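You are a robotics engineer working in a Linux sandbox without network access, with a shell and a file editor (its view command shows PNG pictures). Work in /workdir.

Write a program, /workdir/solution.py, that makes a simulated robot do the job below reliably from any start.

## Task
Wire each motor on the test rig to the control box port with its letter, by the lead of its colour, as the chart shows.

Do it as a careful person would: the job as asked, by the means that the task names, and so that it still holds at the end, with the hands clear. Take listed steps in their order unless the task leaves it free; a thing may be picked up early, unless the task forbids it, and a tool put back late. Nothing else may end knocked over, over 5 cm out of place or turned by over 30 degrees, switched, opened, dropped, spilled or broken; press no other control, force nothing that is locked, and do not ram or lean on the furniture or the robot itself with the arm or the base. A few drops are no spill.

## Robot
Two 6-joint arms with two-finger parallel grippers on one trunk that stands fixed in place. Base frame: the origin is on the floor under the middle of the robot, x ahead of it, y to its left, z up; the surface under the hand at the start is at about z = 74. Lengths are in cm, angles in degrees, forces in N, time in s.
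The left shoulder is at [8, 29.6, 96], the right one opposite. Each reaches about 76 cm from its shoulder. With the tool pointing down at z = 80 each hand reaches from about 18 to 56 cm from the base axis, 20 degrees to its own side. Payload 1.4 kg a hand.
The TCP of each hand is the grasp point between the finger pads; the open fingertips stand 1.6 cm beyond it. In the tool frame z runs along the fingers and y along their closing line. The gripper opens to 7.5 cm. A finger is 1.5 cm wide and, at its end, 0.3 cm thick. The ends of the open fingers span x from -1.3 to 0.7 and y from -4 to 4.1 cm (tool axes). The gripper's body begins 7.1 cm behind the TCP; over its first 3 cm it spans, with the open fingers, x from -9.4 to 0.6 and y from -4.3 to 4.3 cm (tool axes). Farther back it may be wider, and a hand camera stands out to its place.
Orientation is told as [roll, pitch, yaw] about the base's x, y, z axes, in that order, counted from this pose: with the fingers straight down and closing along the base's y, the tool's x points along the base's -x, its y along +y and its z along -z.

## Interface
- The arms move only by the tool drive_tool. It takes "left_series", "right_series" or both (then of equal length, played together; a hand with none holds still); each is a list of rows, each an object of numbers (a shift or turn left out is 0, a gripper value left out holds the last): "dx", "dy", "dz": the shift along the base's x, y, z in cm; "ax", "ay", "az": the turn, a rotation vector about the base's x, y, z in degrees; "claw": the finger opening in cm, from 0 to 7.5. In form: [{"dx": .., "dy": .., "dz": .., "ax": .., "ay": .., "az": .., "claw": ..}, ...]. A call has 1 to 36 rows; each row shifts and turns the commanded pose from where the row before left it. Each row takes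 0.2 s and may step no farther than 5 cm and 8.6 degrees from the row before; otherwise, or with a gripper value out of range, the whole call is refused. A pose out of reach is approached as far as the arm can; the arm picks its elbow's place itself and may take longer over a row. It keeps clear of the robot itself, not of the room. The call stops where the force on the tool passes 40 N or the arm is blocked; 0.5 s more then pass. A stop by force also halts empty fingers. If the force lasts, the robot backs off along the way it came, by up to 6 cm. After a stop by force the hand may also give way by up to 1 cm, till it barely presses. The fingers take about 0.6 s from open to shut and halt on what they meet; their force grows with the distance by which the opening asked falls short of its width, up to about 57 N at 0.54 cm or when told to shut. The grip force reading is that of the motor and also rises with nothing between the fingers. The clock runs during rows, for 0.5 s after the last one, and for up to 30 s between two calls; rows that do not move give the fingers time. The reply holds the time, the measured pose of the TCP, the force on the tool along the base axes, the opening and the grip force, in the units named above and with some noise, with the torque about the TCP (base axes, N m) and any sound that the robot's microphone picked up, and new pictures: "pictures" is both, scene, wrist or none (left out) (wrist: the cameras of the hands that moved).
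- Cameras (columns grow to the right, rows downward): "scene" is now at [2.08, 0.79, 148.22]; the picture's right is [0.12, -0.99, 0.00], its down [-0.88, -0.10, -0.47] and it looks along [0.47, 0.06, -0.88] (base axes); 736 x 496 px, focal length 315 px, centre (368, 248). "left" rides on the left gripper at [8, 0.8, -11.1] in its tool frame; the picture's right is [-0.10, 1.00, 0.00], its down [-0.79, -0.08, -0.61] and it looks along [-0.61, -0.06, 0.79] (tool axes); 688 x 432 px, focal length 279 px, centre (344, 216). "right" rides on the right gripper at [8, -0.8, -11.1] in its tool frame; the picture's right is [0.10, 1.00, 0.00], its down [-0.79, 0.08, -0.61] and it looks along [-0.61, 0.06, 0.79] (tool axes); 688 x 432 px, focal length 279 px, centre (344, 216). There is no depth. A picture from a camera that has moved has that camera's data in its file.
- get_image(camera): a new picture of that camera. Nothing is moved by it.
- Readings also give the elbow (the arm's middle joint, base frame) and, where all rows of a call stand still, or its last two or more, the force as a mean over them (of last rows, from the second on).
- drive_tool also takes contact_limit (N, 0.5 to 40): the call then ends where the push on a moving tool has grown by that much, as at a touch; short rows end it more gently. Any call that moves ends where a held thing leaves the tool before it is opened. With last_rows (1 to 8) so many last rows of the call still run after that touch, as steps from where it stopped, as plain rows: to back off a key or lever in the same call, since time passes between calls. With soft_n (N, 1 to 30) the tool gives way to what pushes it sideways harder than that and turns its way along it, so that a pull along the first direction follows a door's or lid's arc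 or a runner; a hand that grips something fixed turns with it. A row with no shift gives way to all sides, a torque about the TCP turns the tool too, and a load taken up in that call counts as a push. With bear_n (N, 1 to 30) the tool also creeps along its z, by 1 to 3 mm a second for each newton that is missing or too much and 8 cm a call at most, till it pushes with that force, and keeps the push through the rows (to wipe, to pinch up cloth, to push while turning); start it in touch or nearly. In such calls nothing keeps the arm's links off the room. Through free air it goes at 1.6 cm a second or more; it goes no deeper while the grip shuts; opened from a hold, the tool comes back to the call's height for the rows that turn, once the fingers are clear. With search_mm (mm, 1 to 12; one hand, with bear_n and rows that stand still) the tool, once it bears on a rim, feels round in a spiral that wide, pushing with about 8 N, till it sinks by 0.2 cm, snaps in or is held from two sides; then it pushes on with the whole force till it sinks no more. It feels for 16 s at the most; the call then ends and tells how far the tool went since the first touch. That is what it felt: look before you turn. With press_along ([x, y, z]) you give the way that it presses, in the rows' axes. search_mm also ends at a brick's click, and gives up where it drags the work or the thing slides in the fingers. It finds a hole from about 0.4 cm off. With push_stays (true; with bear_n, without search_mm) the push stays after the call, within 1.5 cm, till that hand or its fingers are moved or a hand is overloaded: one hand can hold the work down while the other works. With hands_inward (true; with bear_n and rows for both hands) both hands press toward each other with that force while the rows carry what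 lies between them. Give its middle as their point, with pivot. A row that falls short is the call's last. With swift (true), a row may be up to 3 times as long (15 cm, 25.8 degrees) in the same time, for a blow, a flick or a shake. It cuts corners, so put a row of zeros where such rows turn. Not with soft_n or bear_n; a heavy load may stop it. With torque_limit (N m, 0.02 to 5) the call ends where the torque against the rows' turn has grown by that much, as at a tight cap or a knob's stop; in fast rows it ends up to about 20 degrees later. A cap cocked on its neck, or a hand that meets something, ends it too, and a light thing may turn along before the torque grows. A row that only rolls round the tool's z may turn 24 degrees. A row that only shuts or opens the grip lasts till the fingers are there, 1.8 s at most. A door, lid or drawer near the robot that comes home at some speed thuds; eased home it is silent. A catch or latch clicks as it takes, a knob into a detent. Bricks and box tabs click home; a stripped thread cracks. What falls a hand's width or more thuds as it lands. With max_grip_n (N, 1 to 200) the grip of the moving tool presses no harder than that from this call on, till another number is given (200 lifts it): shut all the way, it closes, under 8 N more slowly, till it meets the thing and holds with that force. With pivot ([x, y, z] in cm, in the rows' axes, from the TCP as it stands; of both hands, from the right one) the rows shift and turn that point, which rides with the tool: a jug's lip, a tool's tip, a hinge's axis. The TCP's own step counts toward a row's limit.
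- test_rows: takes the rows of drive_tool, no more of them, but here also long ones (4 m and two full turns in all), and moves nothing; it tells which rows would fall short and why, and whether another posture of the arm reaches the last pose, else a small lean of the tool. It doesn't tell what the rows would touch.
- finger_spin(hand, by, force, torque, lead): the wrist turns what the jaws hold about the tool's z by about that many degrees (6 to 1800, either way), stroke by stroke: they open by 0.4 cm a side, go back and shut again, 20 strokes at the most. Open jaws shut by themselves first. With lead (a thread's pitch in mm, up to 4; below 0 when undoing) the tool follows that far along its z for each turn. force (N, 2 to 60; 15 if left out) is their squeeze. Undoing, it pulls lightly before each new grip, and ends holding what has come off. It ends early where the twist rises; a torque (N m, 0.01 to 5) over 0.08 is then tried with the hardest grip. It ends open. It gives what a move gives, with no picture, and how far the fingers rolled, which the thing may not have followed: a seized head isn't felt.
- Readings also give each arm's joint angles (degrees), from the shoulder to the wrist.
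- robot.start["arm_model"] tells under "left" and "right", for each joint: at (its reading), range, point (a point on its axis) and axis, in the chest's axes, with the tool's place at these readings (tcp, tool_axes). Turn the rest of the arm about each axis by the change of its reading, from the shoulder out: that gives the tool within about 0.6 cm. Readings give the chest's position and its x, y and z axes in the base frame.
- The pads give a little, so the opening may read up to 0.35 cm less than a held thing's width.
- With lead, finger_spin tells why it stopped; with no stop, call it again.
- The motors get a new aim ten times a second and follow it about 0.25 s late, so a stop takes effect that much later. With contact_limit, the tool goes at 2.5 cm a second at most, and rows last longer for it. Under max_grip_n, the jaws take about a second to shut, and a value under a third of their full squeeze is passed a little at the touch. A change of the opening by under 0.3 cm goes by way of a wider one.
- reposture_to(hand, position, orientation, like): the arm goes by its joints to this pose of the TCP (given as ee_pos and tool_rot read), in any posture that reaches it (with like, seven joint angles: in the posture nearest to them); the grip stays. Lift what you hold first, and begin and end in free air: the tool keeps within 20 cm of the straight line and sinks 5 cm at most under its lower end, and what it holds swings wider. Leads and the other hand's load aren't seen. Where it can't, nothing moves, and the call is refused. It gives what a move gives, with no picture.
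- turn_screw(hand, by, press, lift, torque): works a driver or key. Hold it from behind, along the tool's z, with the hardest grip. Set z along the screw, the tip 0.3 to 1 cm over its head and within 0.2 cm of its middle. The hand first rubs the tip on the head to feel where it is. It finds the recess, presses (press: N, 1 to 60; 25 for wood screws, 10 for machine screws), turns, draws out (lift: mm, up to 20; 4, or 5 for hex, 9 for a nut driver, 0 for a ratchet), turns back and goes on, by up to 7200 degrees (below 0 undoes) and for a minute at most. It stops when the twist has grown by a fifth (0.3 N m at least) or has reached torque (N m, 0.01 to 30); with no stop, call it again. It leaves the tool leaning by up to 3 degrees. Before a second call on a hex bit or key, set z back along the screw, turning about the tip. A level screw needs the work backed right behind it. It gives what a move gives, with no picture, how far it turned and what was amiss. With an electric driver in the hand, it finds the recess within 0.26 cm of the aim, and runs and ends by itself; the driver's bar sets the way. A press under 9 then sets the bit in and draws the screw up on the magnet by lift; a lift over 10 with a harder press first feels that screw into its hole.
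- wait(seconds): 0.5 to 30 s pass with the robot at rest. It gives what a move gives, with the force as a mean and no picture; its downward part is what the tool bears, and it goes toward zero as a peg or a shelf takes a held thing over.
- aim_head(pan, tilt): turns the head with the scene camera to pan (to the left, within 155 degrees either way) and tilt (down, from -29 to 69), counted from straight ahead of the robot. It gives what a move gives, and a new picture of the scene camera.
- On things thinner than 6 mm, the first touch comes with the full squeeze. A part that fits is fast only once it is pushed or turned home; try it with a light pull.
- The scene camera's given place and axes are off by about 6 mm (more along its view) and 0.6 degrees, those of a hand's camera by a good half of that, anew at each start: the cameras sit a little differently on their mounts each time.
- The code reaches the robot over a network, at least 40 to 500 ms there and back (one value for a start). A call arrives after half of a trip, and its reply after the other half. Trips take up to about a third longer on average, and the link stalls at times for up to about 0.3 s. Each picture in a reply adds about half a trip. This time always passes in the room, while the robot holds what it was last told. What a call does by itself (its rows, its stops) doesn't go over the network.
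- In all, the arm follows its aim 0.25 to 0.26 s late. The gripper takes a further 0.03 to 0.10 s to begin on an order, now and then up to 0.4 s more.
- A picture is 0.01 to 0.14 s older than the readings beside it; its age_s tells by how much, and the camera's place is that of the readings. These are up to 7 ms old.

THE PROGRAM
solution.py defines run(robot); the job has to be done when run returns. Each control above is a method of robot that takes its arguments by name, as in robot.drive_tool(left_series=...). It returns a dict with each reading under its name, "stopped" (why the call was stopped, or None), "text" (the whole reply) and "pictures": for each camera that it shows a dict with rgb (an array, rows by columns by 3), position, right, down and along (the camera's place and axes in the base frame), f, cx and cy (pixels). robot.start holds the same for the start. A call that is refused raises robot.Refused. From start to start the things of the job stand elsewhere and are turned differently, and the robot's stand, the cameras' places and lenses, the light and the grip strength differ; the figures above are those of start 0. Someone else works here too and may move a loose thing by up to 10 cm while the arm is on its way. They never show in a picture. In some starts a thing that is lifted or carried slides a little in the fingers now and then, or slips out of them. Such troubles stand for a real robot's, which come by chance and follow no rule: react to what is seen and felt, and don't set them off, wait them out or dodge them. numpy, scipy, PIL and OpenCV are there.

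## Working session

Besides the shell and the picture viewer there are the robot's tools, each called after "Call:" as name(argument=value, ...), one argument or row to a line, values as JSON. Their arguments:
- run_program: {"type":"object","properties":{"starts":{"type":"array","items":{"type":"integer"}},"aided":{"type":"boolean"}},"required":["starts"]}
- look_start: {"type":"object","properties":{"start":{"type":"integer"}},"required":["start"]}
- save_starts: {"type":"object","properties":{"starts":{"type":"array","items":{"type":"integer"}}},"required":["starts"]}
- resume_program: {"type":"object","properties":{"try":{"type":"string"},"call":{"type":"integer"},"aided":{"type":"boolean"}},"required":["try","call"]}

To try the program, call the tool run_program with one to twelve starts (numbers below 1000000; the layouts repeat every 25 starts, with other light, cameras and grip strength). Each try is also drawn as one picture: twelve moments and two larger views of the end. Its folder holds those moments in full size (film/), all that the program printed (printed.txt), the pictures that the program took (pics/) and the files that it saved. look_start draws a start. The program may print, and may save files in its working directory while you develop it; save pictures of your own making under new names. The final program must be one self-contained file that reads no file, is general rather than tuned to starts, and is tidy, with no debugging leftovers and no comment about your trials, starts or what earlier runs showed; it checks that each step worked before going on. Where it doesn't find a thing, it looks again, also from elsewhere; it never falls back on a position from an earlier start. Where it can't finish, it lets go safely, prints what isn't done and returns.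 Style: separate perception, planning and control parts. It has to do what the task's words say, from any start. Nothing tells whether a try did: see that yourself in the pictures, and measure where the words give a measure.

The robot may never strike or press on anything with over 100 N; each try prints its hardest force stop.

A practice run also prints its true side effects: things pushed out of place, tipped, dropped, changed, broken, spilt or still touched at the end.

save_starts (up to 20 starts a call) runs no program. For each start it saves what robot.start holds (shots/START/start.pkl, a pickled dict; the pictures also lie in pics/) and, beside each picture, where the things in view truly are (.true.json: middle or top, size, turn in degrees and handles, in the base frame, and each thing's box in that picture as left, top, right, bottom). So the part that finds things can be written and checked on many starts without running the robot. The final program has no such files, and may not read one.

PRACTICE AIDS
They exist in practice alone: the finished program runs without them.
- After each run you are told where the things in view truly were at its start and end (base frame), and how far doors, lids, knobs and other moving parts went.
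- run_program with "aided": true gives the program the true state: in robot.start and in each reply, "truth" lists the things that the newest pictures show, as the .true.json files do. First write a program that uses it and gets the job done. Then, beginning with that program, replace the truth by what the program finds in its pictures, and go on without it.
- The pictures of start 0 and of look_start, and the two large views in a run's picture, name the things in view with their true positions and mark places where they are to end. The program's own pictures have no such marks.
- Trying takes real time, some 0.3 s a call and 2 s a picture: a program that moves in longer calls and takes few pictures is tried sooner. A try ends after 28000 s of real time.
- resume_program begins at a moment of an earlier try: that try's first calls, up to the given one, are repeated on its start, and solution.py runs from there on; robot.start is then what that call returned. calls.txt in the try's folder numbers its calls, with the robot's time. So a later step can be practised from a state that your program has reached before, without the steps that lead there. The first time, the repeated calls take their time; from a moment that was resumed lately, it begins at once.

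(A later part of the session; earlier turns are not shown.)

View /workdir/v/a.png

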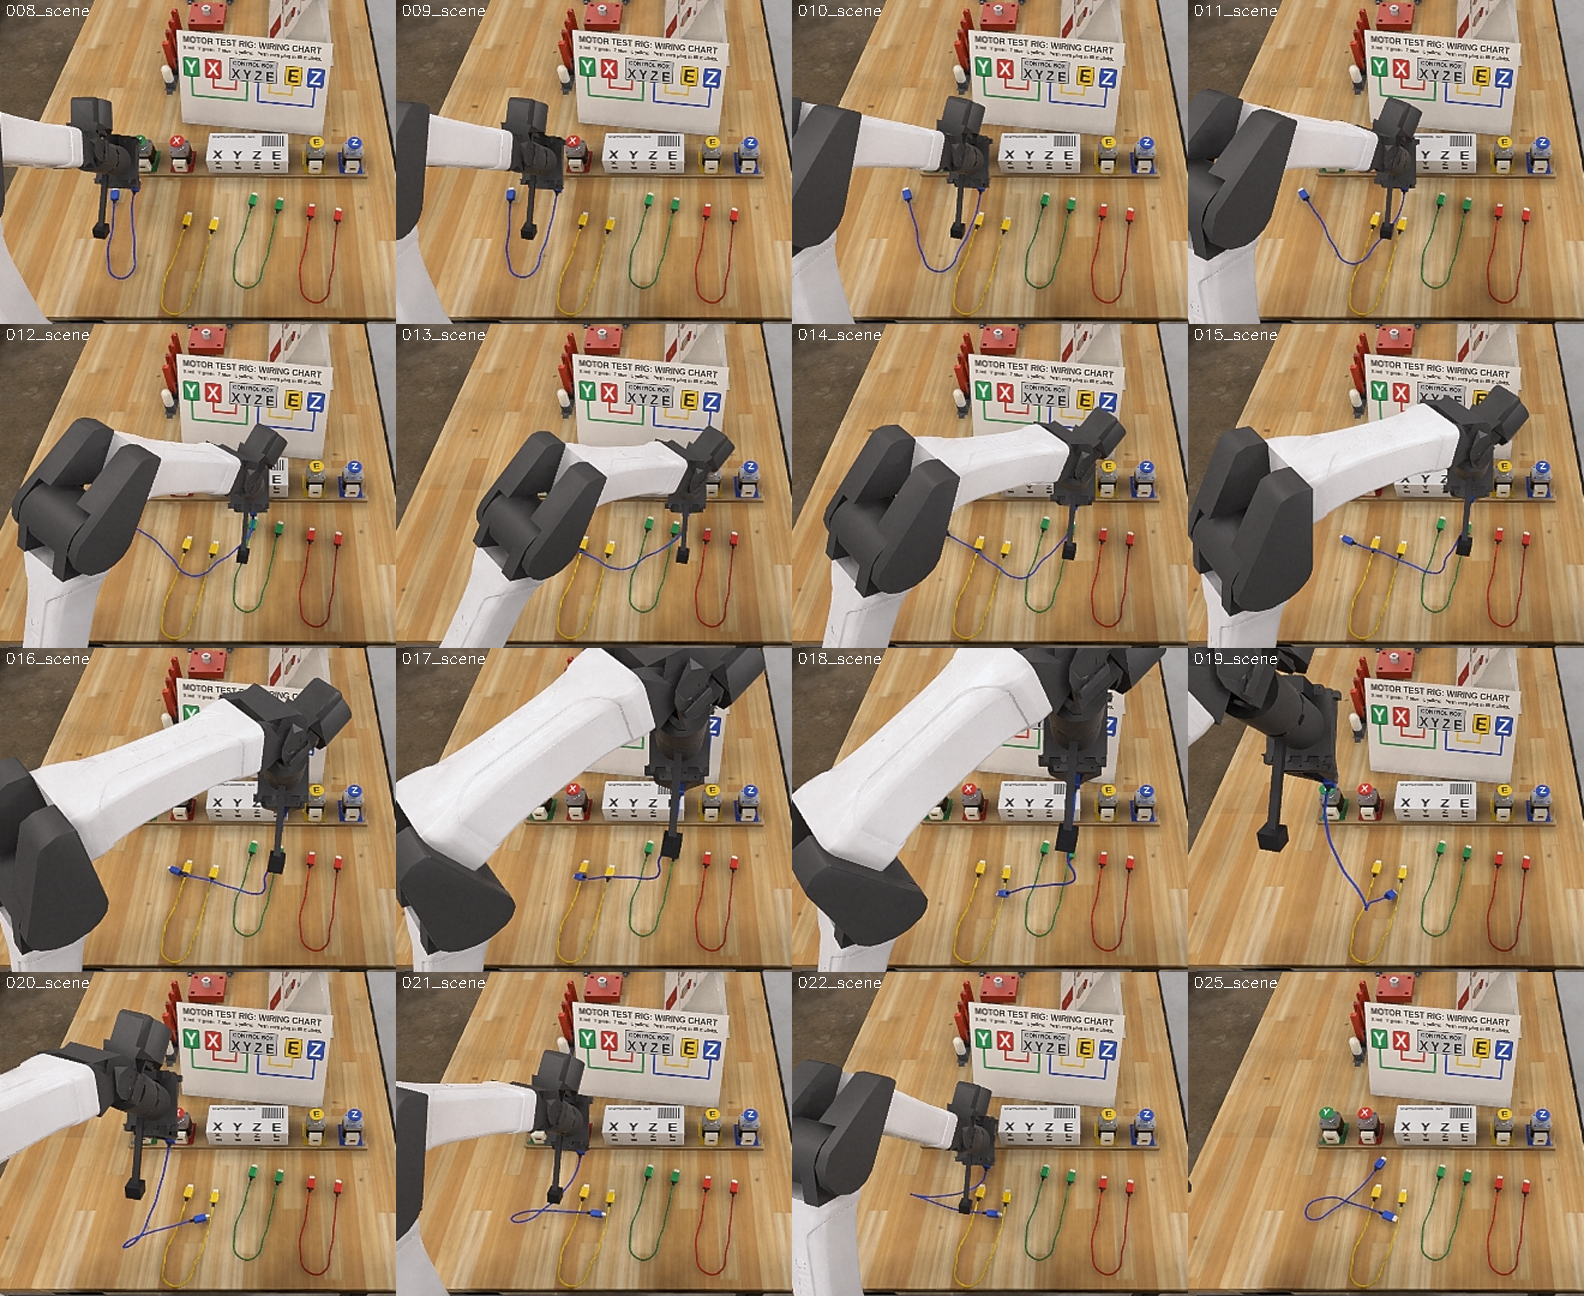

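```bash
cd /workdir; ls; ls dev v runs; cat dev/exbase.py; cat dev/kin0.py
```

```text
dev
pics
runs
shots
solution.py
start0
v
dev:
ba.pkl
ba.py
ba2.pkl
ba2.py
cam0.py
col.py
crop.py
edge0.py
ex2.py
exbase.py
fing.py
fing2.py
fv.pkl
kin0.py
m1.py
m2.py
mont.py
poses.pkl
stiff.py

runs:
002_start1
004_start0
005_start0
006_start0
007_start0
008_start0

v:
a.png
b.png
c.png
import numpy as np, pickle, time
from scipy.spatial.transform import Rotation as Rot
R0=np.diag([-1.,1,-1])
def rpy(r,p,y): return Rot.from_euler('xyz',[r,p,y],degrees=True).as_matrix()@R0
LOG=[]
class Arm:
    def __init__(s,robot,side):
        s.robot=robot;s.side=side;s.read(robot.start);s.cp=s.p.copy();s.cR=s.R.copy()
    def read(s,r):
        s.r=r;s.p=np.array(r[s.side+'_ee_pos']);s.R=rpy(*r[s.side+'_tool_rot'])
    def go(s,p,R=None,claw=None,step=4,turn=7,hold=0,tag='',**kw):
        R=s.cR if R is None else R
        d=np.array(p,float)-s.cp;w=Rot.from_matrix(R@s.cR.T).as_rotvec(degrees=True)
        n=max(1,int(np.ceil(max(np.linalg.norm(d)/step,np.linalg.norm(w)/turn))))
        row=dict(zip(['dx','dy','dz','ax','ay','az'],map(float,np.r_[d,w]/n)))
        if claw is not None: row['claw']=claw
        r=s.robot.drive_tool(**{s.side+'_series':[row]*n+[{}]*hold},**kw)
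        s.cp=np.array(p,float);s.cR=R;s.read(r)
        print(tag,s.side,'t',r['t'],'cmd',np.round(s.cp,2),'err',np.round(s.p-s.cp,2),np.round(Rot.from_matrix(s.R@s.cR.T).as_rotvec(degrees=True),1),'F',r[s.side+'_force'],'w',r[s.side+'_gripper_width'],r[s.side+'_finger_force'],r['stopped'])
        LOG.append((tag,s.side,r))
        return r
def dump(): pickle.dump(LOG,open('log.pkl','wb'))
def fw(a): return np.array([np.cos(np.radians(a)),np.sin(np.radians(a)),0])
def plugs(r,c): return [(t['centre'],round(t['yaw']+90),t['tilt'],t['foot_top_z']) for t in r['truth'] if t['name']==c+' plug']
def extra(r): print('   ',[l for l in r['text'].split('\n') if not l.startswith(('left','right','chest','head','t:','pictures'))],[k for k in r if not k.startswith(('left','right','chest','head','t','pictures','stopped'))])
import numpy as np, pickle
from scipy.spatial.transform import Rotation as Rot
R0=np.diag([-1.,1,-1])
def rpy(r,p,y): return Rot.from_euler('xyz',[r,p,y],degrees=True).as_matrix()@R0
class Chain:
    def __init__(s,m,chest):
        k=[i for i,a in enumerate(m['axis']) if np.linalg.norm(a)>.5]
        s.k=k
        s.q0=np.array(m['at'])[k]; s.lim=np.array(m['range'])[k]
        s.pt=np.array(m['point'])[k]+chest; s.ax=np.array(m['axis'])[k]; s.ax/=np.linalg.norm(s.ax,axis=1)[:,None]
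        s.p0=np.array(m['tcp'])+chest; s.R0=Rot.from_matrix(np.array(m['tool_axes']).T).as_matrix()
    def fk(s,q):
        R=np.eye(3);t=np.zeros(3);A=[];P=[]
        for a,p,d in zip(s.ax,s.pt,np.radians(q-s.q0)):
            A.append(R@a);P.append(R@p+t)
            Q=Rot.from_rotvec(a*d).as_matrix()
            t=t+R@(p-Q@p);R=R@Q
        return R@s.p0+t,R@s.R0,np.array(A),np.array(P)
    def ik(s,p,R,q=None):
        q=s.q0.copy() if q is None else q.copy()
        for i in range(80):
            pp,RR,A,P=s.fk(q)
            e=np.r_[p-pp,20*Rot.from_matrix(R@RR.T).as_rotvec()]
            if np.linalg.norm(e)<.01:break
            J=np.vstack([np.cross(A,pp-P).T,20*A.T])
            d=np.degrees(np.linalg.solve(J.T@J+1*np.eye(6),J.T@e))
            d*=min(1,15/abs(d).max())
            q=np.clip(q+d,s.lim[:,0],s.lim[:,1])
        return q,np.linalg.norm(e)
if __name__=='__main__':
    d=pickle.load(open('shots/0/start.pkl','rb'))
    c=Chain(d['arm_model']['left'],np.array(d['chest position']))
    for tilt in (0,15,25,30,35):
        print('tilt',tilt)
        for x in (56,52,48,44,40,35,30,25,20):
            row=''
            for y in range(45,-31,-5):
                q,e=c.ik(np.array([x,y,76.]),rpy(0,-tilt,0))
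                row+=' %4.0f'%q[2] if e<.05 else '    .'
            print(x,row)
        print('  ',''.join(' %4d'%y for y in range(45,-31,-5)))
    print(c.ik(np.array([48,0,76.]),rpy(0,-30,0)))
```

```bash
cd /workdir; cat dev/ex2.py; cat dev/cam0.py dev/edge0.py; cat dev/col.py
```

```text
import numpy as np, pickle, time
from scipy.spatial.transform import Rotation as Rot
R0=np.diag([-1.,1,-1])
def rpy(r,p,y): return Rot.from_euler('xyz',[r,p,y],degrees=True).as_matrix()@R0
LOG=[]
class Arm:
    def __init__(s,robot,side):
        s.robot=robot;s.side=side;s.read(robot.start);s.cp=s.p.copy();s.cR=s.R.copy()
    def read(s,r):
        s.r=r;s.p=np.array(r[s.side+'_ee_pos']);s.R=rpy(*r[s.side+'_tool_rot'])
    def go(s,p,R=None,claw=None,step=4,turn=7,hold=0,tag='',**kw):
        R=s.cR if R is None else R
        d=np.array(p,float)-s.cp;w=Rot.from_matrix(R@s.cR.T).as_rotvec(degrees=True)
        n=max(1,int(np.ceil(max(np.linalg.norm(d)/step,np.linalg.norm(w)/turn))))
        row=dict(zip(['dx','dy','dz','ax','ay','az'],map(float,np.r_[d,w]/n)))
        if claw is not None: row['claw']=claw
        r=s.robot.drive_tool(**{s.side+'_series':[row]*n+[{}]*hold},**kw)
        s.cp=np.array(p,float);s.cR=R;s.read(r)
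        print(tag,s.side,'t',r['t'],'cmd',np.round(s.cp,2),'err',np.round(s.p-s.cp,2),np.round(Rot.from_matrix(s.R@s.cR.T).as_rotvec(degrees=True),1),'F',r[s.side+'_force'],'w',r[s.side+'_gripper_width'],r[s.side+'_finger_force'],r['stopped'])
        LOG.append((tag,s.side,r))
        return r
def dump(): pickle.dump(LOG,open('log.pkl','wb'))
def fw(a): return np.array([np.cos(np.radians(a)),np.sin(np.radians(a)),0])
def plugs(r,c): return [(t['centre'],round(t['yaw']+90),t['tilt'],t['foot_top_z']) for t in r['truth'] if t['name']==c+' plug']
def extra(r): print('   ',[l for l in r['text'].split('\n') if not l.startswith(('left','right','chest','head','t:','pictures'))],[k for k in r if not k.startswith(('left','right','chest','head','t','pictures','stopped'))])
class Chain:
    def __init__(s,m,chest):
        k=[i for i,a in enumerate(m['axis']) if np.linalg.norm(a)>.5]
        s.k=k
        s.q0=np.array(m['at'])[k]; s.lim=np.array(m['range'])[k]
        s.pt=np.array(m['point'])[k]+chest; s.ax=np.array(m['axis'])[k]; s.ax/=np.linalg.norm(s.ax,axis=1)[:,None]
        s.p0=np.array(m['tcp'])+chest; s.R0=Rot.from_matrix(np.array(m['tool_axes']).T).as_matrix()
    def fk(s,q):
        R=np.eye(3);t=np.zeros(3);A=[];P=[]
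        for a,p,d in zip(s.ax,s.pt,np.radians(q-s.q0)):
            A.append(R@a);P.append(R@p+t)
            Q=Rot.from_rotvec(a*d).as_matrix()
            t=t+R@(p-Q@p);R=R@Q
        return R@s.p0+t,R@s.R0,np.array(A),np.array(P)
    def ik(s,p,R,q=None):
        q=s.q0.copy() if q is None else q.copy()
        for i in range(80):
            pp,RR,A,P=s.fk(q)
            e=np.r_[p-pp,20*Rot.from_matrix(R@RR.T).as_rotvec()]
            if np.linalg.norm(e)<.01:break
            J=np.vstack([np.cross(A,pp-P).T,20*A.T])
            d=np.degrees(np.linalg.solve(J.T@J+1*np.eye(6),J.T@e))
            d*=min(1,15/abs(d).max())
            q=np.clip(q+d,s.lim[:,0],s.lim[:,1])
        return q,np.linalg.norm(e)
K=np.array([80,80,80,10,10,10.])
np.set_printoptions(suppress=True,linewidth=200,precision=2)
def give(ch,A,F,at):
    q=np.array(A.r[A.side+'_joint angles'])[ch.k];p,R,ax,P=ch.fk(q)
    dq=np.degrees(np.cross(ax,(p+at-P)/100)@F/K)
    p2,R2,_,_=ch.fk(q+dq)
    return p2-p,R2@R.T
def rv(R): return Rot.from_matrix(R).as_rotvec(degrees=True)
def path(A,poses,**kw):
    rows=[]
    for p,R in poses:
        rows.append(dict(zip(['dx','dy','dz','ax','ay','az'],map(float,np.r_[p-A.cp,rv(R@A.cR.T)]))));A.cp=np.array(p);A.cR=R
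    r=A.robot.drive_tool(**{A.side+'_series':rows},**kw);A.read(r);LOG.append(('',A.side,r));return r
def settle(A,p,R,n=4):
    out=[]
    for i in range(n):
        e=p-A.p
        out.append(e)
        if abs(e[1:]).max()<.02 and abs(e[0])<.08: break
        path(A,[(A.cp+e,A.cR)])
    out.append(p-A.p)
    return np.array(out).round(2).tolist()
import numpy as np, cv2, pickle, json
def load(f):
    p=json.load(open(f.replace('.png','.json'))); p['rgb']=cv2.imread(f)[:,:,::-1].copy(); return p
def proj(p,X):
    d=np.asarray(X,float)-np.array(p['position']); z=d@np.array(p['along'])
    return np.stack([p['cx']+p['f']*(d@np.array(p['right']))/z,p['cy']+p['f']*(d@np.array(p['down']))/z],-1)
def ortho(p,z,xr,yr,res):
    xs=np.arange(xr[1],xr[0],-res);ys=np.arange(yr[1],yr[0],-res)
    X,Y=np.meshgrid(xs,ys,indexing='ij')
    uv=(proj(p,np.stack([X,Y,0*X+z],-1))-.5).astype(np.float32)
    return cv2.remap(p['rgb'],uv[...,0],uv[...,1],cv2.INTER_CUBIC)
import sys; sys.path.insert(0,'dev')
from cam0 import *
from scipy.spatial.transform import Rotation as Rot
from scipy.optimize import least_squares
from scipy.ndimage import map_coordinates
def moved(p,v,about):
    Q=Rot.from_rotvec(v[:3],degrees=True).as_matrix()
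    q=dict(p)
    for k in('right','down','along'): q[k]=Q@np.array(p[k])
    q['position']=about+Q@(np.array(p['position'])-about)+v[3:]
    return q
def rz(a):
    a=np.radians(a);return np.array([[np.cos(a),-np.sin(a),0],[np.sin(a),np.cos(a),0],[0,0,1]])
def show(p,segs,crop=None,k=3,pts=None,color=(255,0,255)):
    im=cv2.resize(p['rgb'][:,:,::-1],None,fx=k,fy=k,interpolation=cv2.INTER_CUBIC)
    for a,b in segs:
        if min((a-p['position'])@p['along'],(b-p['position'])@p['along'])<1: continue
        u=(proj(p,[a,b])*k-.5)*16
        cv2.line(im,tuple(u[0].astype(int)),tuple(u[1].astype(int)),color,1,cv2.LINE_AA,4)
    if pts is not None:
        for u in pts: cv2.circle(im,tuple((u*k).astype(int)),1,(0,255,255),-1)
    if im.shape[1]==688*k: im=im[::-1,::-1]
    if crop: im=im[crop[1]*k:crop[3]*k,crop[0]*k:crop[2]*k]
    return np.ascontiguousarray(im)
def boxsegs(lo,hi):
    S=[]
    for ax in range(3):
        o=[i for i in range(3) if i!=ax]
        for u in (lo,hi):
            for v in (lo,hi):
                a=np.array(lo,float);a[o[0]]=u[o[0]];a[o[1]]=v[o[1]];b=a.copy();b[ax]=hi[ax];S.append((a,b))
    return S
from edge0 import *
import json
np.set_printoptions(suppress=True,linewidth=200,precision=2)
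rows={}
for s in range(25):
  for cam in('scene','left','right'):
    p=load(f'shots/{s}/pics/000_{cam}.png');im=p['rgb'].astype(float)
    T=json.load(open(f'shots/{s}/pics/000_{cam}.true.json'))['things']
    wood=[]
    for t in T:
        x0,y0,x1,y1=t['box'];c=im[y0:y1,x0:x1].reshape(-1,3)
        if len(c)<20: continue
        if 'lead' in t['name']: wood.append(c[c.max(1)>90]);continue
        if 'plug' not in t['name']: continue
        n=t['name'].split()[0];r,g,b=c.T
        k=dict(blue=b-r,green=g-r,red=r-g,yellow=g-b+(g-r))[n]
        rows.setdefault((n,cam=='scene'),[]).append(c[np.argsort(-k)[:len(c)//4]].mean(0))
    if wood: rows.setdefault(('wood',cam=='scene'),[]).append(np.median(np.vstack(wood),0))
for k,v in sorted(rows.items()):
    v=np.array(v);a=np.log((v[:,0]+8)/(v[:,1]+8));b=np.log((v[:,1]+8)/(v[:,2]+8))
    print(k,len(v),'rgb',np.median(v,0).round(),'max',np.percentile(v.max(1),[0,5,50,95,100]).round(),'a',np.percentile(a,[0,5,50,95,100]),'b',np.percentile(b,[0,5,50,95,100]))
# rectified box face
m,dp,cv,V=pickle.load(open('dev/ba2.pkl','rb'))
from ba2 import gmask
acc=0;ww=0;acc2=0;ww2=0
for v,c in zip(V,cv):
    cam=moved(v[1],c,v[2]);g=gmask(cam['rgb'])
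    Y,Z=np.meshgrid(np.arange(9.5,-9.5,-1/80),np.arange(6.4,2.6,-1/80))
    for k,X in enumerate((np.stack([0*Y+m['ox'],Y+m['oy'],Z+74],-1),np.stack([(Z-2.6)*1+m['ox'],Y+m['oy'],0*Z+80.0],-1))):
        u=(proj(cam,X)-.5).astype(np.float32);w=(1-cv2.remap(g,u[...,0],u[...,1],0,borderValue=1))/np.linalg.norm(X-cam['position'],axis=2)**(4 if k==0 else -4)
        if k==0: acc=acc+cv2.remap(cam['rgb'],u[...,0],u[...,1],cv2.INTER_CUBIC)*w[...,None];ww=ww+w
        else: acc2=acc2+cv2.remap(cam['rgb'],u[...,0],u[...,1],cv2.INTER_CUBIC)*w[...,None];ww2=ww2+w
im=np.ascontiguousarray((acc/ww[...,None]).astype(np.uint8)[:,:,::-1]);im2=np.ascontiguousarray((acc2/ww2[...,None]).astype(np.uint8)[:,:,::-1])
cv2.imwrite('v/a.png',np.vstack([im,im2]))
```

```bash
cd /workdir; cat dev/ba2.py; cat dev/fing2.py; cat dev/mont.py dev/crop.py
```

```text
from edge0 import *
from scipy.spatial import ConvexHull
res=pickle.load(open('dev/poses.pkl','rb'))
LOG=pickle.load(open('runs/004_start0/log.pkl','rb'))
truth=[t for t in LOG[4][2]['truth'] if 'plug' in t['name']]
P0=dict(ox=52.37,oy=8.0,yaw=0,bx=.5,by=28,bz=1.1,zb=1.45,wy=9.03,hz=6.0,sw=.625,sh=.31,sz=3.4,mz=3.4,p1=2.2,p2=6.6,m1=15.5,m2=24.0,
 kw=1.33,kz=4.5,kx=0.0,kd=1.7,px0=.3,px1=6.3,pw=2.8,pz=1.25,z0=1.68,dx=3.56,dz=8.7,dr=1.55,dt=.47,rear=-1.2,front=1.2,hw=.8,hh=.6,ch=.12,tip=2.0,tw=.6,th=.2,mt=6.3,mx=1.6,mw=1.7,mb=5.5)
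N=list(P0)
def rigsegs(m):
    S=[]
    def add(a,b,n): S.append((np.array(a,float),np.array(b,float),n))
    add([-m['bx'],-m['by'],0],[-m['bx'],m['by'],0],40)
    add([-m['bx'],-m['by'],m['bz']],[-m['bx'],m['by'],m['bz']],40)
    add([0,-m['wy'],m['zb']],[0,m['wy'],m['zb']],20)
    add([0,-m['wy'],m['hz']],[0,m['wy'],m['hz']],20)
    for g in(1,-1):
        add([-m['bx'],g*m['by'],0],[-m['bx'],g*m['by'],m['bz']],3)
        add([0,g*m['wy'],m['bz']],[0,g*m['wy'],m['hz']],8)
        for y,x,z in((m['p1'],0,m['sz']),(m['p2'],0,m['sz']),(m['m1'],m['kx'],m['mz']),(m['m2'],m['kx'],m['mz'])):
            y=g*y
            for h in(1,-1):
                add([x,y-m['sw']*.7,z+h*m['sh']],[x,y+m['sw']*.7,z+h*m['sh']],4)
                add([x,y+h*m['sw'],z-m['sh']*.4],[x,y+h*m['sw'],z+m['sh']*.4],3)
        for y in(g*m['m1'],g*m['m2']):
            z0=m['z0']
            for h in(1,-1):
                add([m['kx'],y+h*m['kw'],z0],[m['kx'],y+h*m['kw'],m['kz']],4)
                add([m['px0'],y+h*m['pw'],m['pz']+.1],[m['px0']+2,y+h*m['pw'],m['pz']+.1],3)
            add([m['kx'],y-m['kw'],m['kz']],[m['kx'],y+m['kw'],m['kz']],4)
            add([m['kx'],y-m['kw'],z0],[m['kx'],y+m['kw'],z0],4)
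            add([m['kd'],y-m['kw'],m['kz']],[m['kd'],y+m['kw'],m['kz']],4)
            add([m['px0'],y-m['pw'],m['pz']],[m['px0'],y+m['pw'],m['pz']],6)
            add([m['mx'],y-m['mw'],m['mb']],[m['mx'],y+m['mw'],m['mb']],6)
    return S
def model(m,dp,cam,hulls):
    R=rz(m['yaw']);o=np.array([m['ox'],m['oy'],74])
    S=[(R@a+o,R@b+o,n) for a,b,n in rigsegs(m)]
    objs=[]
    for y in(m['m1'],m['m2'],-m['m1'],-m['m2']):
        a=np.arange(16)*np.pi/8
        objs.append((np.array([[m['dx']+m['dr']*np.cos(t),y+m['dr']*np.sin(t),z] for z in(m['dz'],m['dz']-m['dt']) for t in a])@R.T+o,1))
    for t,d in zip(truth,dp):
        Q=rz(t['yaw']+90+d[2]);c=np.array(t['centre'])+[d[0],d[1],0]
        objs.append((np.array([np.array([x,y,z])-np.sign([x,y,z])*m['ch']*(1-np.eye(3)[k]) for k in range(3) for x in(m['rear'],m['front']) for y in(-m['hw'],m['hw']) for z in(-m['hh'],m['hh'])])@Q.T+c,-5))
        S.append((Q@[m['tip'],-m['tw'],m['th']]+c,Q@[m['tip'],m['tw'],m['th']]+c,5))
    for i,(P,n) in enumerate(objs):
        if i not in hulls: hulls[i]=ConvexHull(proj(cam,P)).vertices if ((P-cam['position'])@cam['along']).min()>3 else []
        h=hulls[i]
        for j in range(len(h)):
            if n>0 or np.linalg.norm(P[h[j-1]]-P[h[j]])>.6: S.append((P[h[j-1]],P[h[j]],abs(n)))
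    return S
def samples(S):
    X=[];T=[]
    for a,b,n in S:
        for t in (np.arange(n)+1)/(n+1): X.append(a+(b-a)*t);T.append((b-a)/np.linalg.norm(b-a))
    return np.array(X),np.array(T)
def gmask(rgb):
    m=cv2.morphologyEx((cv2.GaussianBlur(rgb,(0,0),1).max(2)<85).astype(np.uint8),cv2.MORPH_OPEN,np.ones((3,3),np.uint8))
    n,l=cv2.connectedComponents(m);ids=np.bincount(l[300:,250:450].ravel());ids[0]=0
    return cv2.dilate((l==ids.argmax()).astype(np.uint8),np.ones((9,9),np.uint8))
def measure(cam,X,T,r,gm):
    u=proj(cam,X);t=proj(cam,X+T*.01)-u;t/=np.linalg.norm(t,axis=1)[:,None];n=t[:,::-1]*[1,-1]
    s=np.arange(-r-1,r+1.01,.25);img=cam['rgb'].astype(np.float32)
    prof=0
    for k in(-1,0,1):
        g=(u[:,None]+n[:,None]*s[None,:,None]+k*t[:,None]-.5).astype(np.float32)
        prof=prof+cv2.remap(img,g[...,0],g[...,1],cv2.INTER_CUBIC)/3
    d=np.linalg.norm(prof[:,6:]-prof[:,:-6],axis=2);ss=s[3:-3]
    i=(d*np.exp(-ss**2/(2*r*r))).argmax(1);k=np.arange(len(u))
    for _ in range(3):
        i=np.clip(i,1,len(ss)-2);i=i+np.where(d[k,i+1]>d[k,i],1,np.where(d[k,i-1]>d[k,i],-1,0))
    ok=(i>0)&(i<len(ss)-1);i=np.clip(i,1,len(ss)-2)
    a,b,c=d[k,i-1],d[k,i],d[k,i+1];off=ss[i]+.25*np.clip(.5*(a-c)/(a-2*b+c-1e-9),-1,1)
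    ok&=(b>20)&(u[:,0]>4)&(u[:,0]<684)&(u[:,1]>4)&(u[:,1]<428)&((X-cam['position'])@cam['along']>3)
    ui=np.clip(u.astype(int),0,[687,431]);ok&=gm[ui[:,1],ui[:,0]]==0
    return u+n*off[:,None],n,ok
if __name__=='__main__':
    use=[0,1,3,4,6,7,8,9,10,11,12]
    V=[res[i] for i in use]
    x=np.r_[list(P0.values()),np.zeros(24),pickle.load(open('dev/ba.pkl','rb'))[2].ravel()]
    x0=x.copy();G=[gmask(v[1]['rgb']) for v in V];nm=len(N)
    def un(x): return dict(zip(N,x[:nm])),x[nm:nm+24].reshape(8,3),x[nm+24:].reshape(-1,6)
    for it,r in enumerate([3,3,3,2,2,2,1.5,1.5]):
        m,dp,cv=un(x);H=[];B=[];Js=[];Rs=[]
        for j,(v,gm) in enumerate(zip(V,G)):
            cam=moved(v[1],cv[j],v[2]);hull={}
            X,T=samples(model(m,dp,cam,hull));q,n,ok=measure(cam,X,T,r,gm)
            def f(x,X=None):
                m,dp,cv=un(x);c=moved(v[1],cv[j],v[2])
                if X is None: X=samples(model(m,dp,c,hull))[0]
                return ((proj(c,X)-q)*n).sum(1)[ok]
            e=f(x,X);J=np.zeros((len(e),len(x)))
            for k in (range(nm+24) if it>-1 else range(3)): y=x.copy();y[k]+=1e-4;J[:,k]=(f(y)-e)/1e-4
            for k in range(nm+24+6*j,nm+30+6*j): y=x.copy();y[k]+=1e-4;J[:,k]=(f(y,X)-e)/1e-4
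            Js.append(J);Rs.append(e)
        J=np.vstack(Js);e=np.concatenate(Rs)
        sg=np.r_[np.full(nm,.4),np.tile([.02,.02,.3],8),np.tile([3,3,3,.6,.6,.6],len(V))]
        d=np.zeros(len(x))
        for _ in range(15):
            w=1/(1+((e+J@d)/(r*.25))**2)**2/ (r*.5)**2
            d=-np.linalg.solve(J.T@(J*w[:,None])+np.diag(sg**-2.),J.T@(w*e)+(x-x0)/sg**2)
        x=x+d;print(r,len(e),np.median(abs(e)).round(2))
    m,dp,cv=un(x);print({k:round(float(v),3) for k,v in m.items()});print(dp.round(2))
    out=[]
    for v,c in zip(V,cv):
        print(v[0],v[2],c.round(2));cam=moved(v[1],c,v[2])
        out.append(show(cam,[(a,b) for a,b,n in model(m,dp,cam,{})],k=3,crop=(100,120,660,330)))
    cv2.imwrite('v/a.png',np.vstack([out[2],out[4]]));cv2.imwrite('v/b.png',np.vstack([out[6],out[9]]))
    pickle.dump((m,dp,cv,V),open('dev/ba2.pkl','wb'))
from edge0 import *
from ba2 import samples, measure
V=pickle.load(open('dev/fv.pkl','rb'))
P0=np.array([[.3,.0,1.6],[.3,.22,1.6],[.5,.72,-1.4],[.5,2.5,-5.2],[-1.,0,1.2],[-4.2,0.05,-2.3]])
def segs(P,w):
    S=[]
    for g in(1,-1):
        Q=(P+[0,w/2,0])*[1,g,1]
        S+=[(Q[0],Q[1],2),(Q[1],Q[2],10),(Q[2],Q[3],14)]
        if w>3: S+=[(Q[0],Q[4],5),(Q[4],Q[5],10)]
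    return S
def dark(cam,X,T,r,side):
    u=proj(cam,X);t=proj(cam,X+T*.01)-u;t/=np.linalg.norm(t,axis=1)[:,None];n=t[:,::-1]*[1,-1]*side[:,None]
    s=np.arange(-r-1,r+1.01,.25);img=cam['rgb'].astype(np.float32).max(2)
    g=(u[:,None]+n[:,None]*s[None,:,None]-.5).astype(np.float32);prof=cv2.remap(img,g[...,0],g[...,1],cv2.INTER_CUBIC)
    d=prof[:,6:]-prof[:,:-6];ss=s[3:-3];i=d.argmax(1);k=np.arange(len(u))
    ok=(i>0)&(i<len(ss)-1);i=np.clip(i,1,len(ss)-2)
    a,b,c=d[k,i-1],d[k,i],d[k,i+1];off=ss[i]+.25*np.clip(.5*(a-c)/(a-2*b+c-1e-9),-1,1)
    return u+n*off[:,None],n,ok&(b>25)
def sides(w): return np.concatenate([g*np.array([1]*26+([-1]*15 if w>3 else [])) for g in(1,-1)])
x=np.r_[P0.ravel(),np.zeros(300)];x0=x.copy()
for it,r in enumerate([20,20,14,10,6,4,3,3,2,2,2]):
    Js=[];Rs=[]
    for i,c,w in V:
        def cam(x): return moved(c,x[18+6*i:24+6*i],c['position'])
        X,T=samples(segs(x[:18].reshape(6,3),w));q,n,ok=dark(cam(x),X,T,r,sides(w))
        f=lambda x,X=None:((proj(cam(x),samples(segs(x[:18].reshape(6,3),w))[0] if X is None else X)-q)*n).sum(1)[ok]
        e=f(x);J=np.zeros((len(e),len(x)))
        for k in range(18): y=x.copy();y[k]+=1e-4;J[:,k]=(f(y)-e)/1e-4
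        for k in range(18+6*i,24+6*i): y=x.copy();y[k]+=1e-4;J[:,k]=(f(y,X)-e)/1e-4
        Js.append(J);Rs.append(e)
    J=np.vstack(Js);e=np.concatenate(Rs);sg=np.r_[np.full(18,.3 if it>2 else .01),np.tile([.25,.25,.25,.25,.25,.25],50)];sg[2]=.01;sg[1]=.01;sg[13]=.01;d=0*x
    for _ in range(10):
        wt=1/(1+((e+J@d)/(r*.3))**2)**2/(r*.3)**2
        d=-np.linalg.solve(J.T@(J*wt[:,None])+np.diag(sg**-2.),J.T@(wt*e)+(x-x0)/sg**2)
    x=x+d;print(r,len(e),np.median(abs(e)).round(2))
print(x[:18].reshape(6,3).round(3));M=x[18:].reshape(50,6);print(M[:8].round(2),M.mean(0).round(2),M.std(0).round(2),abs(M).max(0).round(2))
out=[show(moved(V[j][1],M[V[j][0]],V[j][1]['position']),[(a,b) for a,b,n in segs(x[:18].reshape(6,3),V[j][2])],k=2,crop=(150,110,540,270)) for j in (0,5,13,20,53,59)]
cv2.imwrite('v/a.png',np.vstack([np.hstack(out[i:i+2]) for i in(0,2,4)]))
import cv2,sys,numpy as np
def mont(files,out,cols=2,scale=1.0,flip=True):
    ims=[]
    for f in files:
        im=cv2.imread(f)
        if flip and ('left' in f or 'right' in f): im=im[::-1,::-1].copy()
        im=cv2.resize(im,(int(688*scale),int(im.shape[0]*688*scale/im.shape[1])),interpolation=cv2.INTER_CUBIC if scale>1 else cv2.INTER_AREA)[:int(432*scale)]
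        cv2.putText(im,f.split('/')[-1],(5,15),0,.5,(255,255,255),1)
        ims.append(im)
    while len(ims)%cols: ims.append(ims[0]*0)
    cv2.imwrite(out,np.vstack([np.hstack(ims[i:i+cols]) for i in range(0,len(ims),cols)]))
if __name__=='__main__':
    mont(sys.argv[4:],sys.argv[1],int(sys.argv[2]),float(sys.argv[3]))
import cv2,sys,numpy as np
out,cols,k,x0,y0,x1,y1=sys.argv[1],int(sys.argv[2]),float(sys.argv[3]),*map(int,sys.argv[4:8])
ims=[]
for f in sys.argv[8:]:
    im=cv2.imread(f)
    if im.shape[1]==688: im=im[::-1,::-1]
    im=cv2.resize(im[y0:y1,x0:x1],None,fx=k,fy=k,interpolation=cv2.INTER_CUBIC)
    cv2.putText(im,f.split('/')[-1][:-4],(5,15),0,.5,(255,255,255),1);ims.append(im)
while len(ims)%cols: ims.append(ims[0]*0)
cv2.imwrite(out,np.vstack([np.hstack(ims[i:i+cols]) for i in range(0,len(ims),cols)]))
```

```bash
cd /workdir; sed -i "s/        x0,y0,x1,y1=t\['box'\]/        if 'box' not in t: continue\n        x0,y0,x1,y1=t['box']/" dev/col.py; python dev/col.py; cat shots/3/pics/000_scene.true.json | head -c 3500
```

```text
('blue', False) 94 rgb [ 61.  89. 180.] max [ 70. 131. 180. 219. 232.] a [-0.49 -0.42 -0.34 -0.18  0.08] b [-0.75 -0.73 -0.66 -0.56 -0.22]
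('blue', True) 47 rgb [ 71.  91. 173.] max [131. 152. 173. 220. 235.] a [-0.36 -0.35 -0.24 -0.17 -0.13] b [-0.71 -0.7  -0.6  -0.53 -0.51]
('green', False) 90 rgb [ 58. 142.  79.] max [103. 114. 142. 171. 190.] a [-1.14 -1.05 -0.83 -0.61 -0.25] b [0.36 0.4  0.53 0.62 0.64]
('green', True) 48 rgb [ 57. 138.  74.] max [115. 120. 138. 182. 191.] a [-1.02 -0.98 -0.78 -0.67 -0.59] b [0.36 0.41 0.55 0.62 0.66]
('red', False) 83 rgb [210.  65.  52.] max [137. 174. 210. 231. 248.] a [0.54 0.89 1.08 1.28 1.39] b [0.07 0.11 0.19 0.28 0.38]
('red', True) 42 rgb [206.  64.  50.] max [171. 174. 206. 231. 233.] a [0.77 0.83 1.05 1.21 1.34] b [0.08 0.1  0.21 0.34 0.37]
('wood', False) 50 rgb [186. 146.  95.] max [149. 157. 186. 217. 249.] a [0.15 0.17 0.23 0.28 0.32] b [0.26 0.3  0.4  0.47 0.5 ]
('wood', True) 25 rgb [188. 146.  92.] max [156. 160. 188. 219. 227.] a [0.12 0.19 0.23 0.25 0.28] b [0.26 0.34 0.41 0.44 0.49]
('yellow', False) 99 rgb [229. 186.  47.] max [160. 184. 229. 254. 255.] a [-0.26  0.06  0.19  0.25  0.29] b [0.66 0.79 1.24 1.74 2.09]
('yellow', True) 47 rgb [228. 186.  51.] max [169. 198. 228. 254. 255.] a [-0.02  0.01  0.19  0.21  0.22] b [0.71 0.79 1.26 1.54 1.69]
{"time_s": 0.0, "things": [{"name": "blue motor lead", "centre": [35.8, 33.2, 74.3], "corners": [[45.3, 31.2, 74.6], [44.6, 37.2, 74.6], [28.4, 34.3, 74.2], [28.6, 30.5, 74.2]], "top_z": 74.6, "box": [238, 212, 273, 277]}, {"name": "blue plug", "centre": [46.7, 37.4, 74.6], "size": [1.6, 1.2, 4.2], "yaw": -84.0, "tilt": 90, "foot_top_z": [74.0, 75.2], "box": [246, 201, 254, 213]}, {"name": "blue plug", "centre": [47.4, 31.5, 74.6], "size": [1.6, 1.2, 4.2], "yaw": -84.0, "tilt": 90, "foot_top_z": [74.0, 75.2], "box": [269, 199, 277, 213]}, {"name": "yellow motor lead", "centre": [32.0, 15.1, 74.3], "corners":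 [[41.6, 14.5, 74.6], [25.9, 19.4, 74.2], [24.2, 16.1, 74.2], [39.4, 8.9, 74.6]], "top_z": 74.6, "box": [300, 232, 356, 300]}, {"name": "yellow plug", "centre": [43.6, 13.7, 74.6], "size": [1.6, 1.2, 4.2], "yaw": -112.0, "tilt": 90, "foot_top_z": [74.0, 75.2], "box": [334, 219, 345, 233]}, {"name": "yellow plug", "centre": [41.3, 8.1, 74.6], "size": [1.6, 1.2, 4.2], "yaw": -112.0, "tilt": 90, "foot_top_z": [74.0, 75.2], "box": [355, 229, 366, 243]}, {"name": "green motor lead", "centre": [36.0, -3.8, 74.4], "corners": [[45.5, -5.4, 74.6], [44.7, 0.6, 74.6], [28.6, -3.1, 74.6], [28.9, -6.8, 74.5]], "top_z": 74.6, "box": [391, 227, 422, 295]}, {"name": "green plug", "centre": [46.8, 0.9, 74.6], "size": [1.6, 1.2, 4.2], "yaw": -82.0, "tilt": 90, "foot_top_z": [74.0, 75.2]}, {"name": "green plug", "centre": [47.6, -5.1, 74.6], "size": [1.6, 1.2, 4.2], "yaw": -82.0, "tilt": 90, "foot_top_z": [74.0, 75.2]}, {"name": "red motor lead", "centre": [26.0, -7.3, 74.3], "corners": [[35.3, -4.7, 74.6], [18.9, -5.1, 74.2], [18.4, -8.8, 74.2], [35.0, -10.7, 74.6]], "top_z": 74.6, "box": [401, 264, 435, 336]}, {"name": "red plug", "centre": [37.4, -4.8, 74.6], "size": [1.6, 1.2, 4.2], "yaw": -93.0, "tilt": 90, "foot_top_z": [74.0, 75.2], "box": [407, 248, 415, 264]}, {"name": "red plug", "centre": [37.1, -10.8, 74.6], "size": [1.6, 1.2, 4.2], "yaw": -93.0, "tilt": 90, "foot_top_z": [74.0, 75.2]}]}
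```

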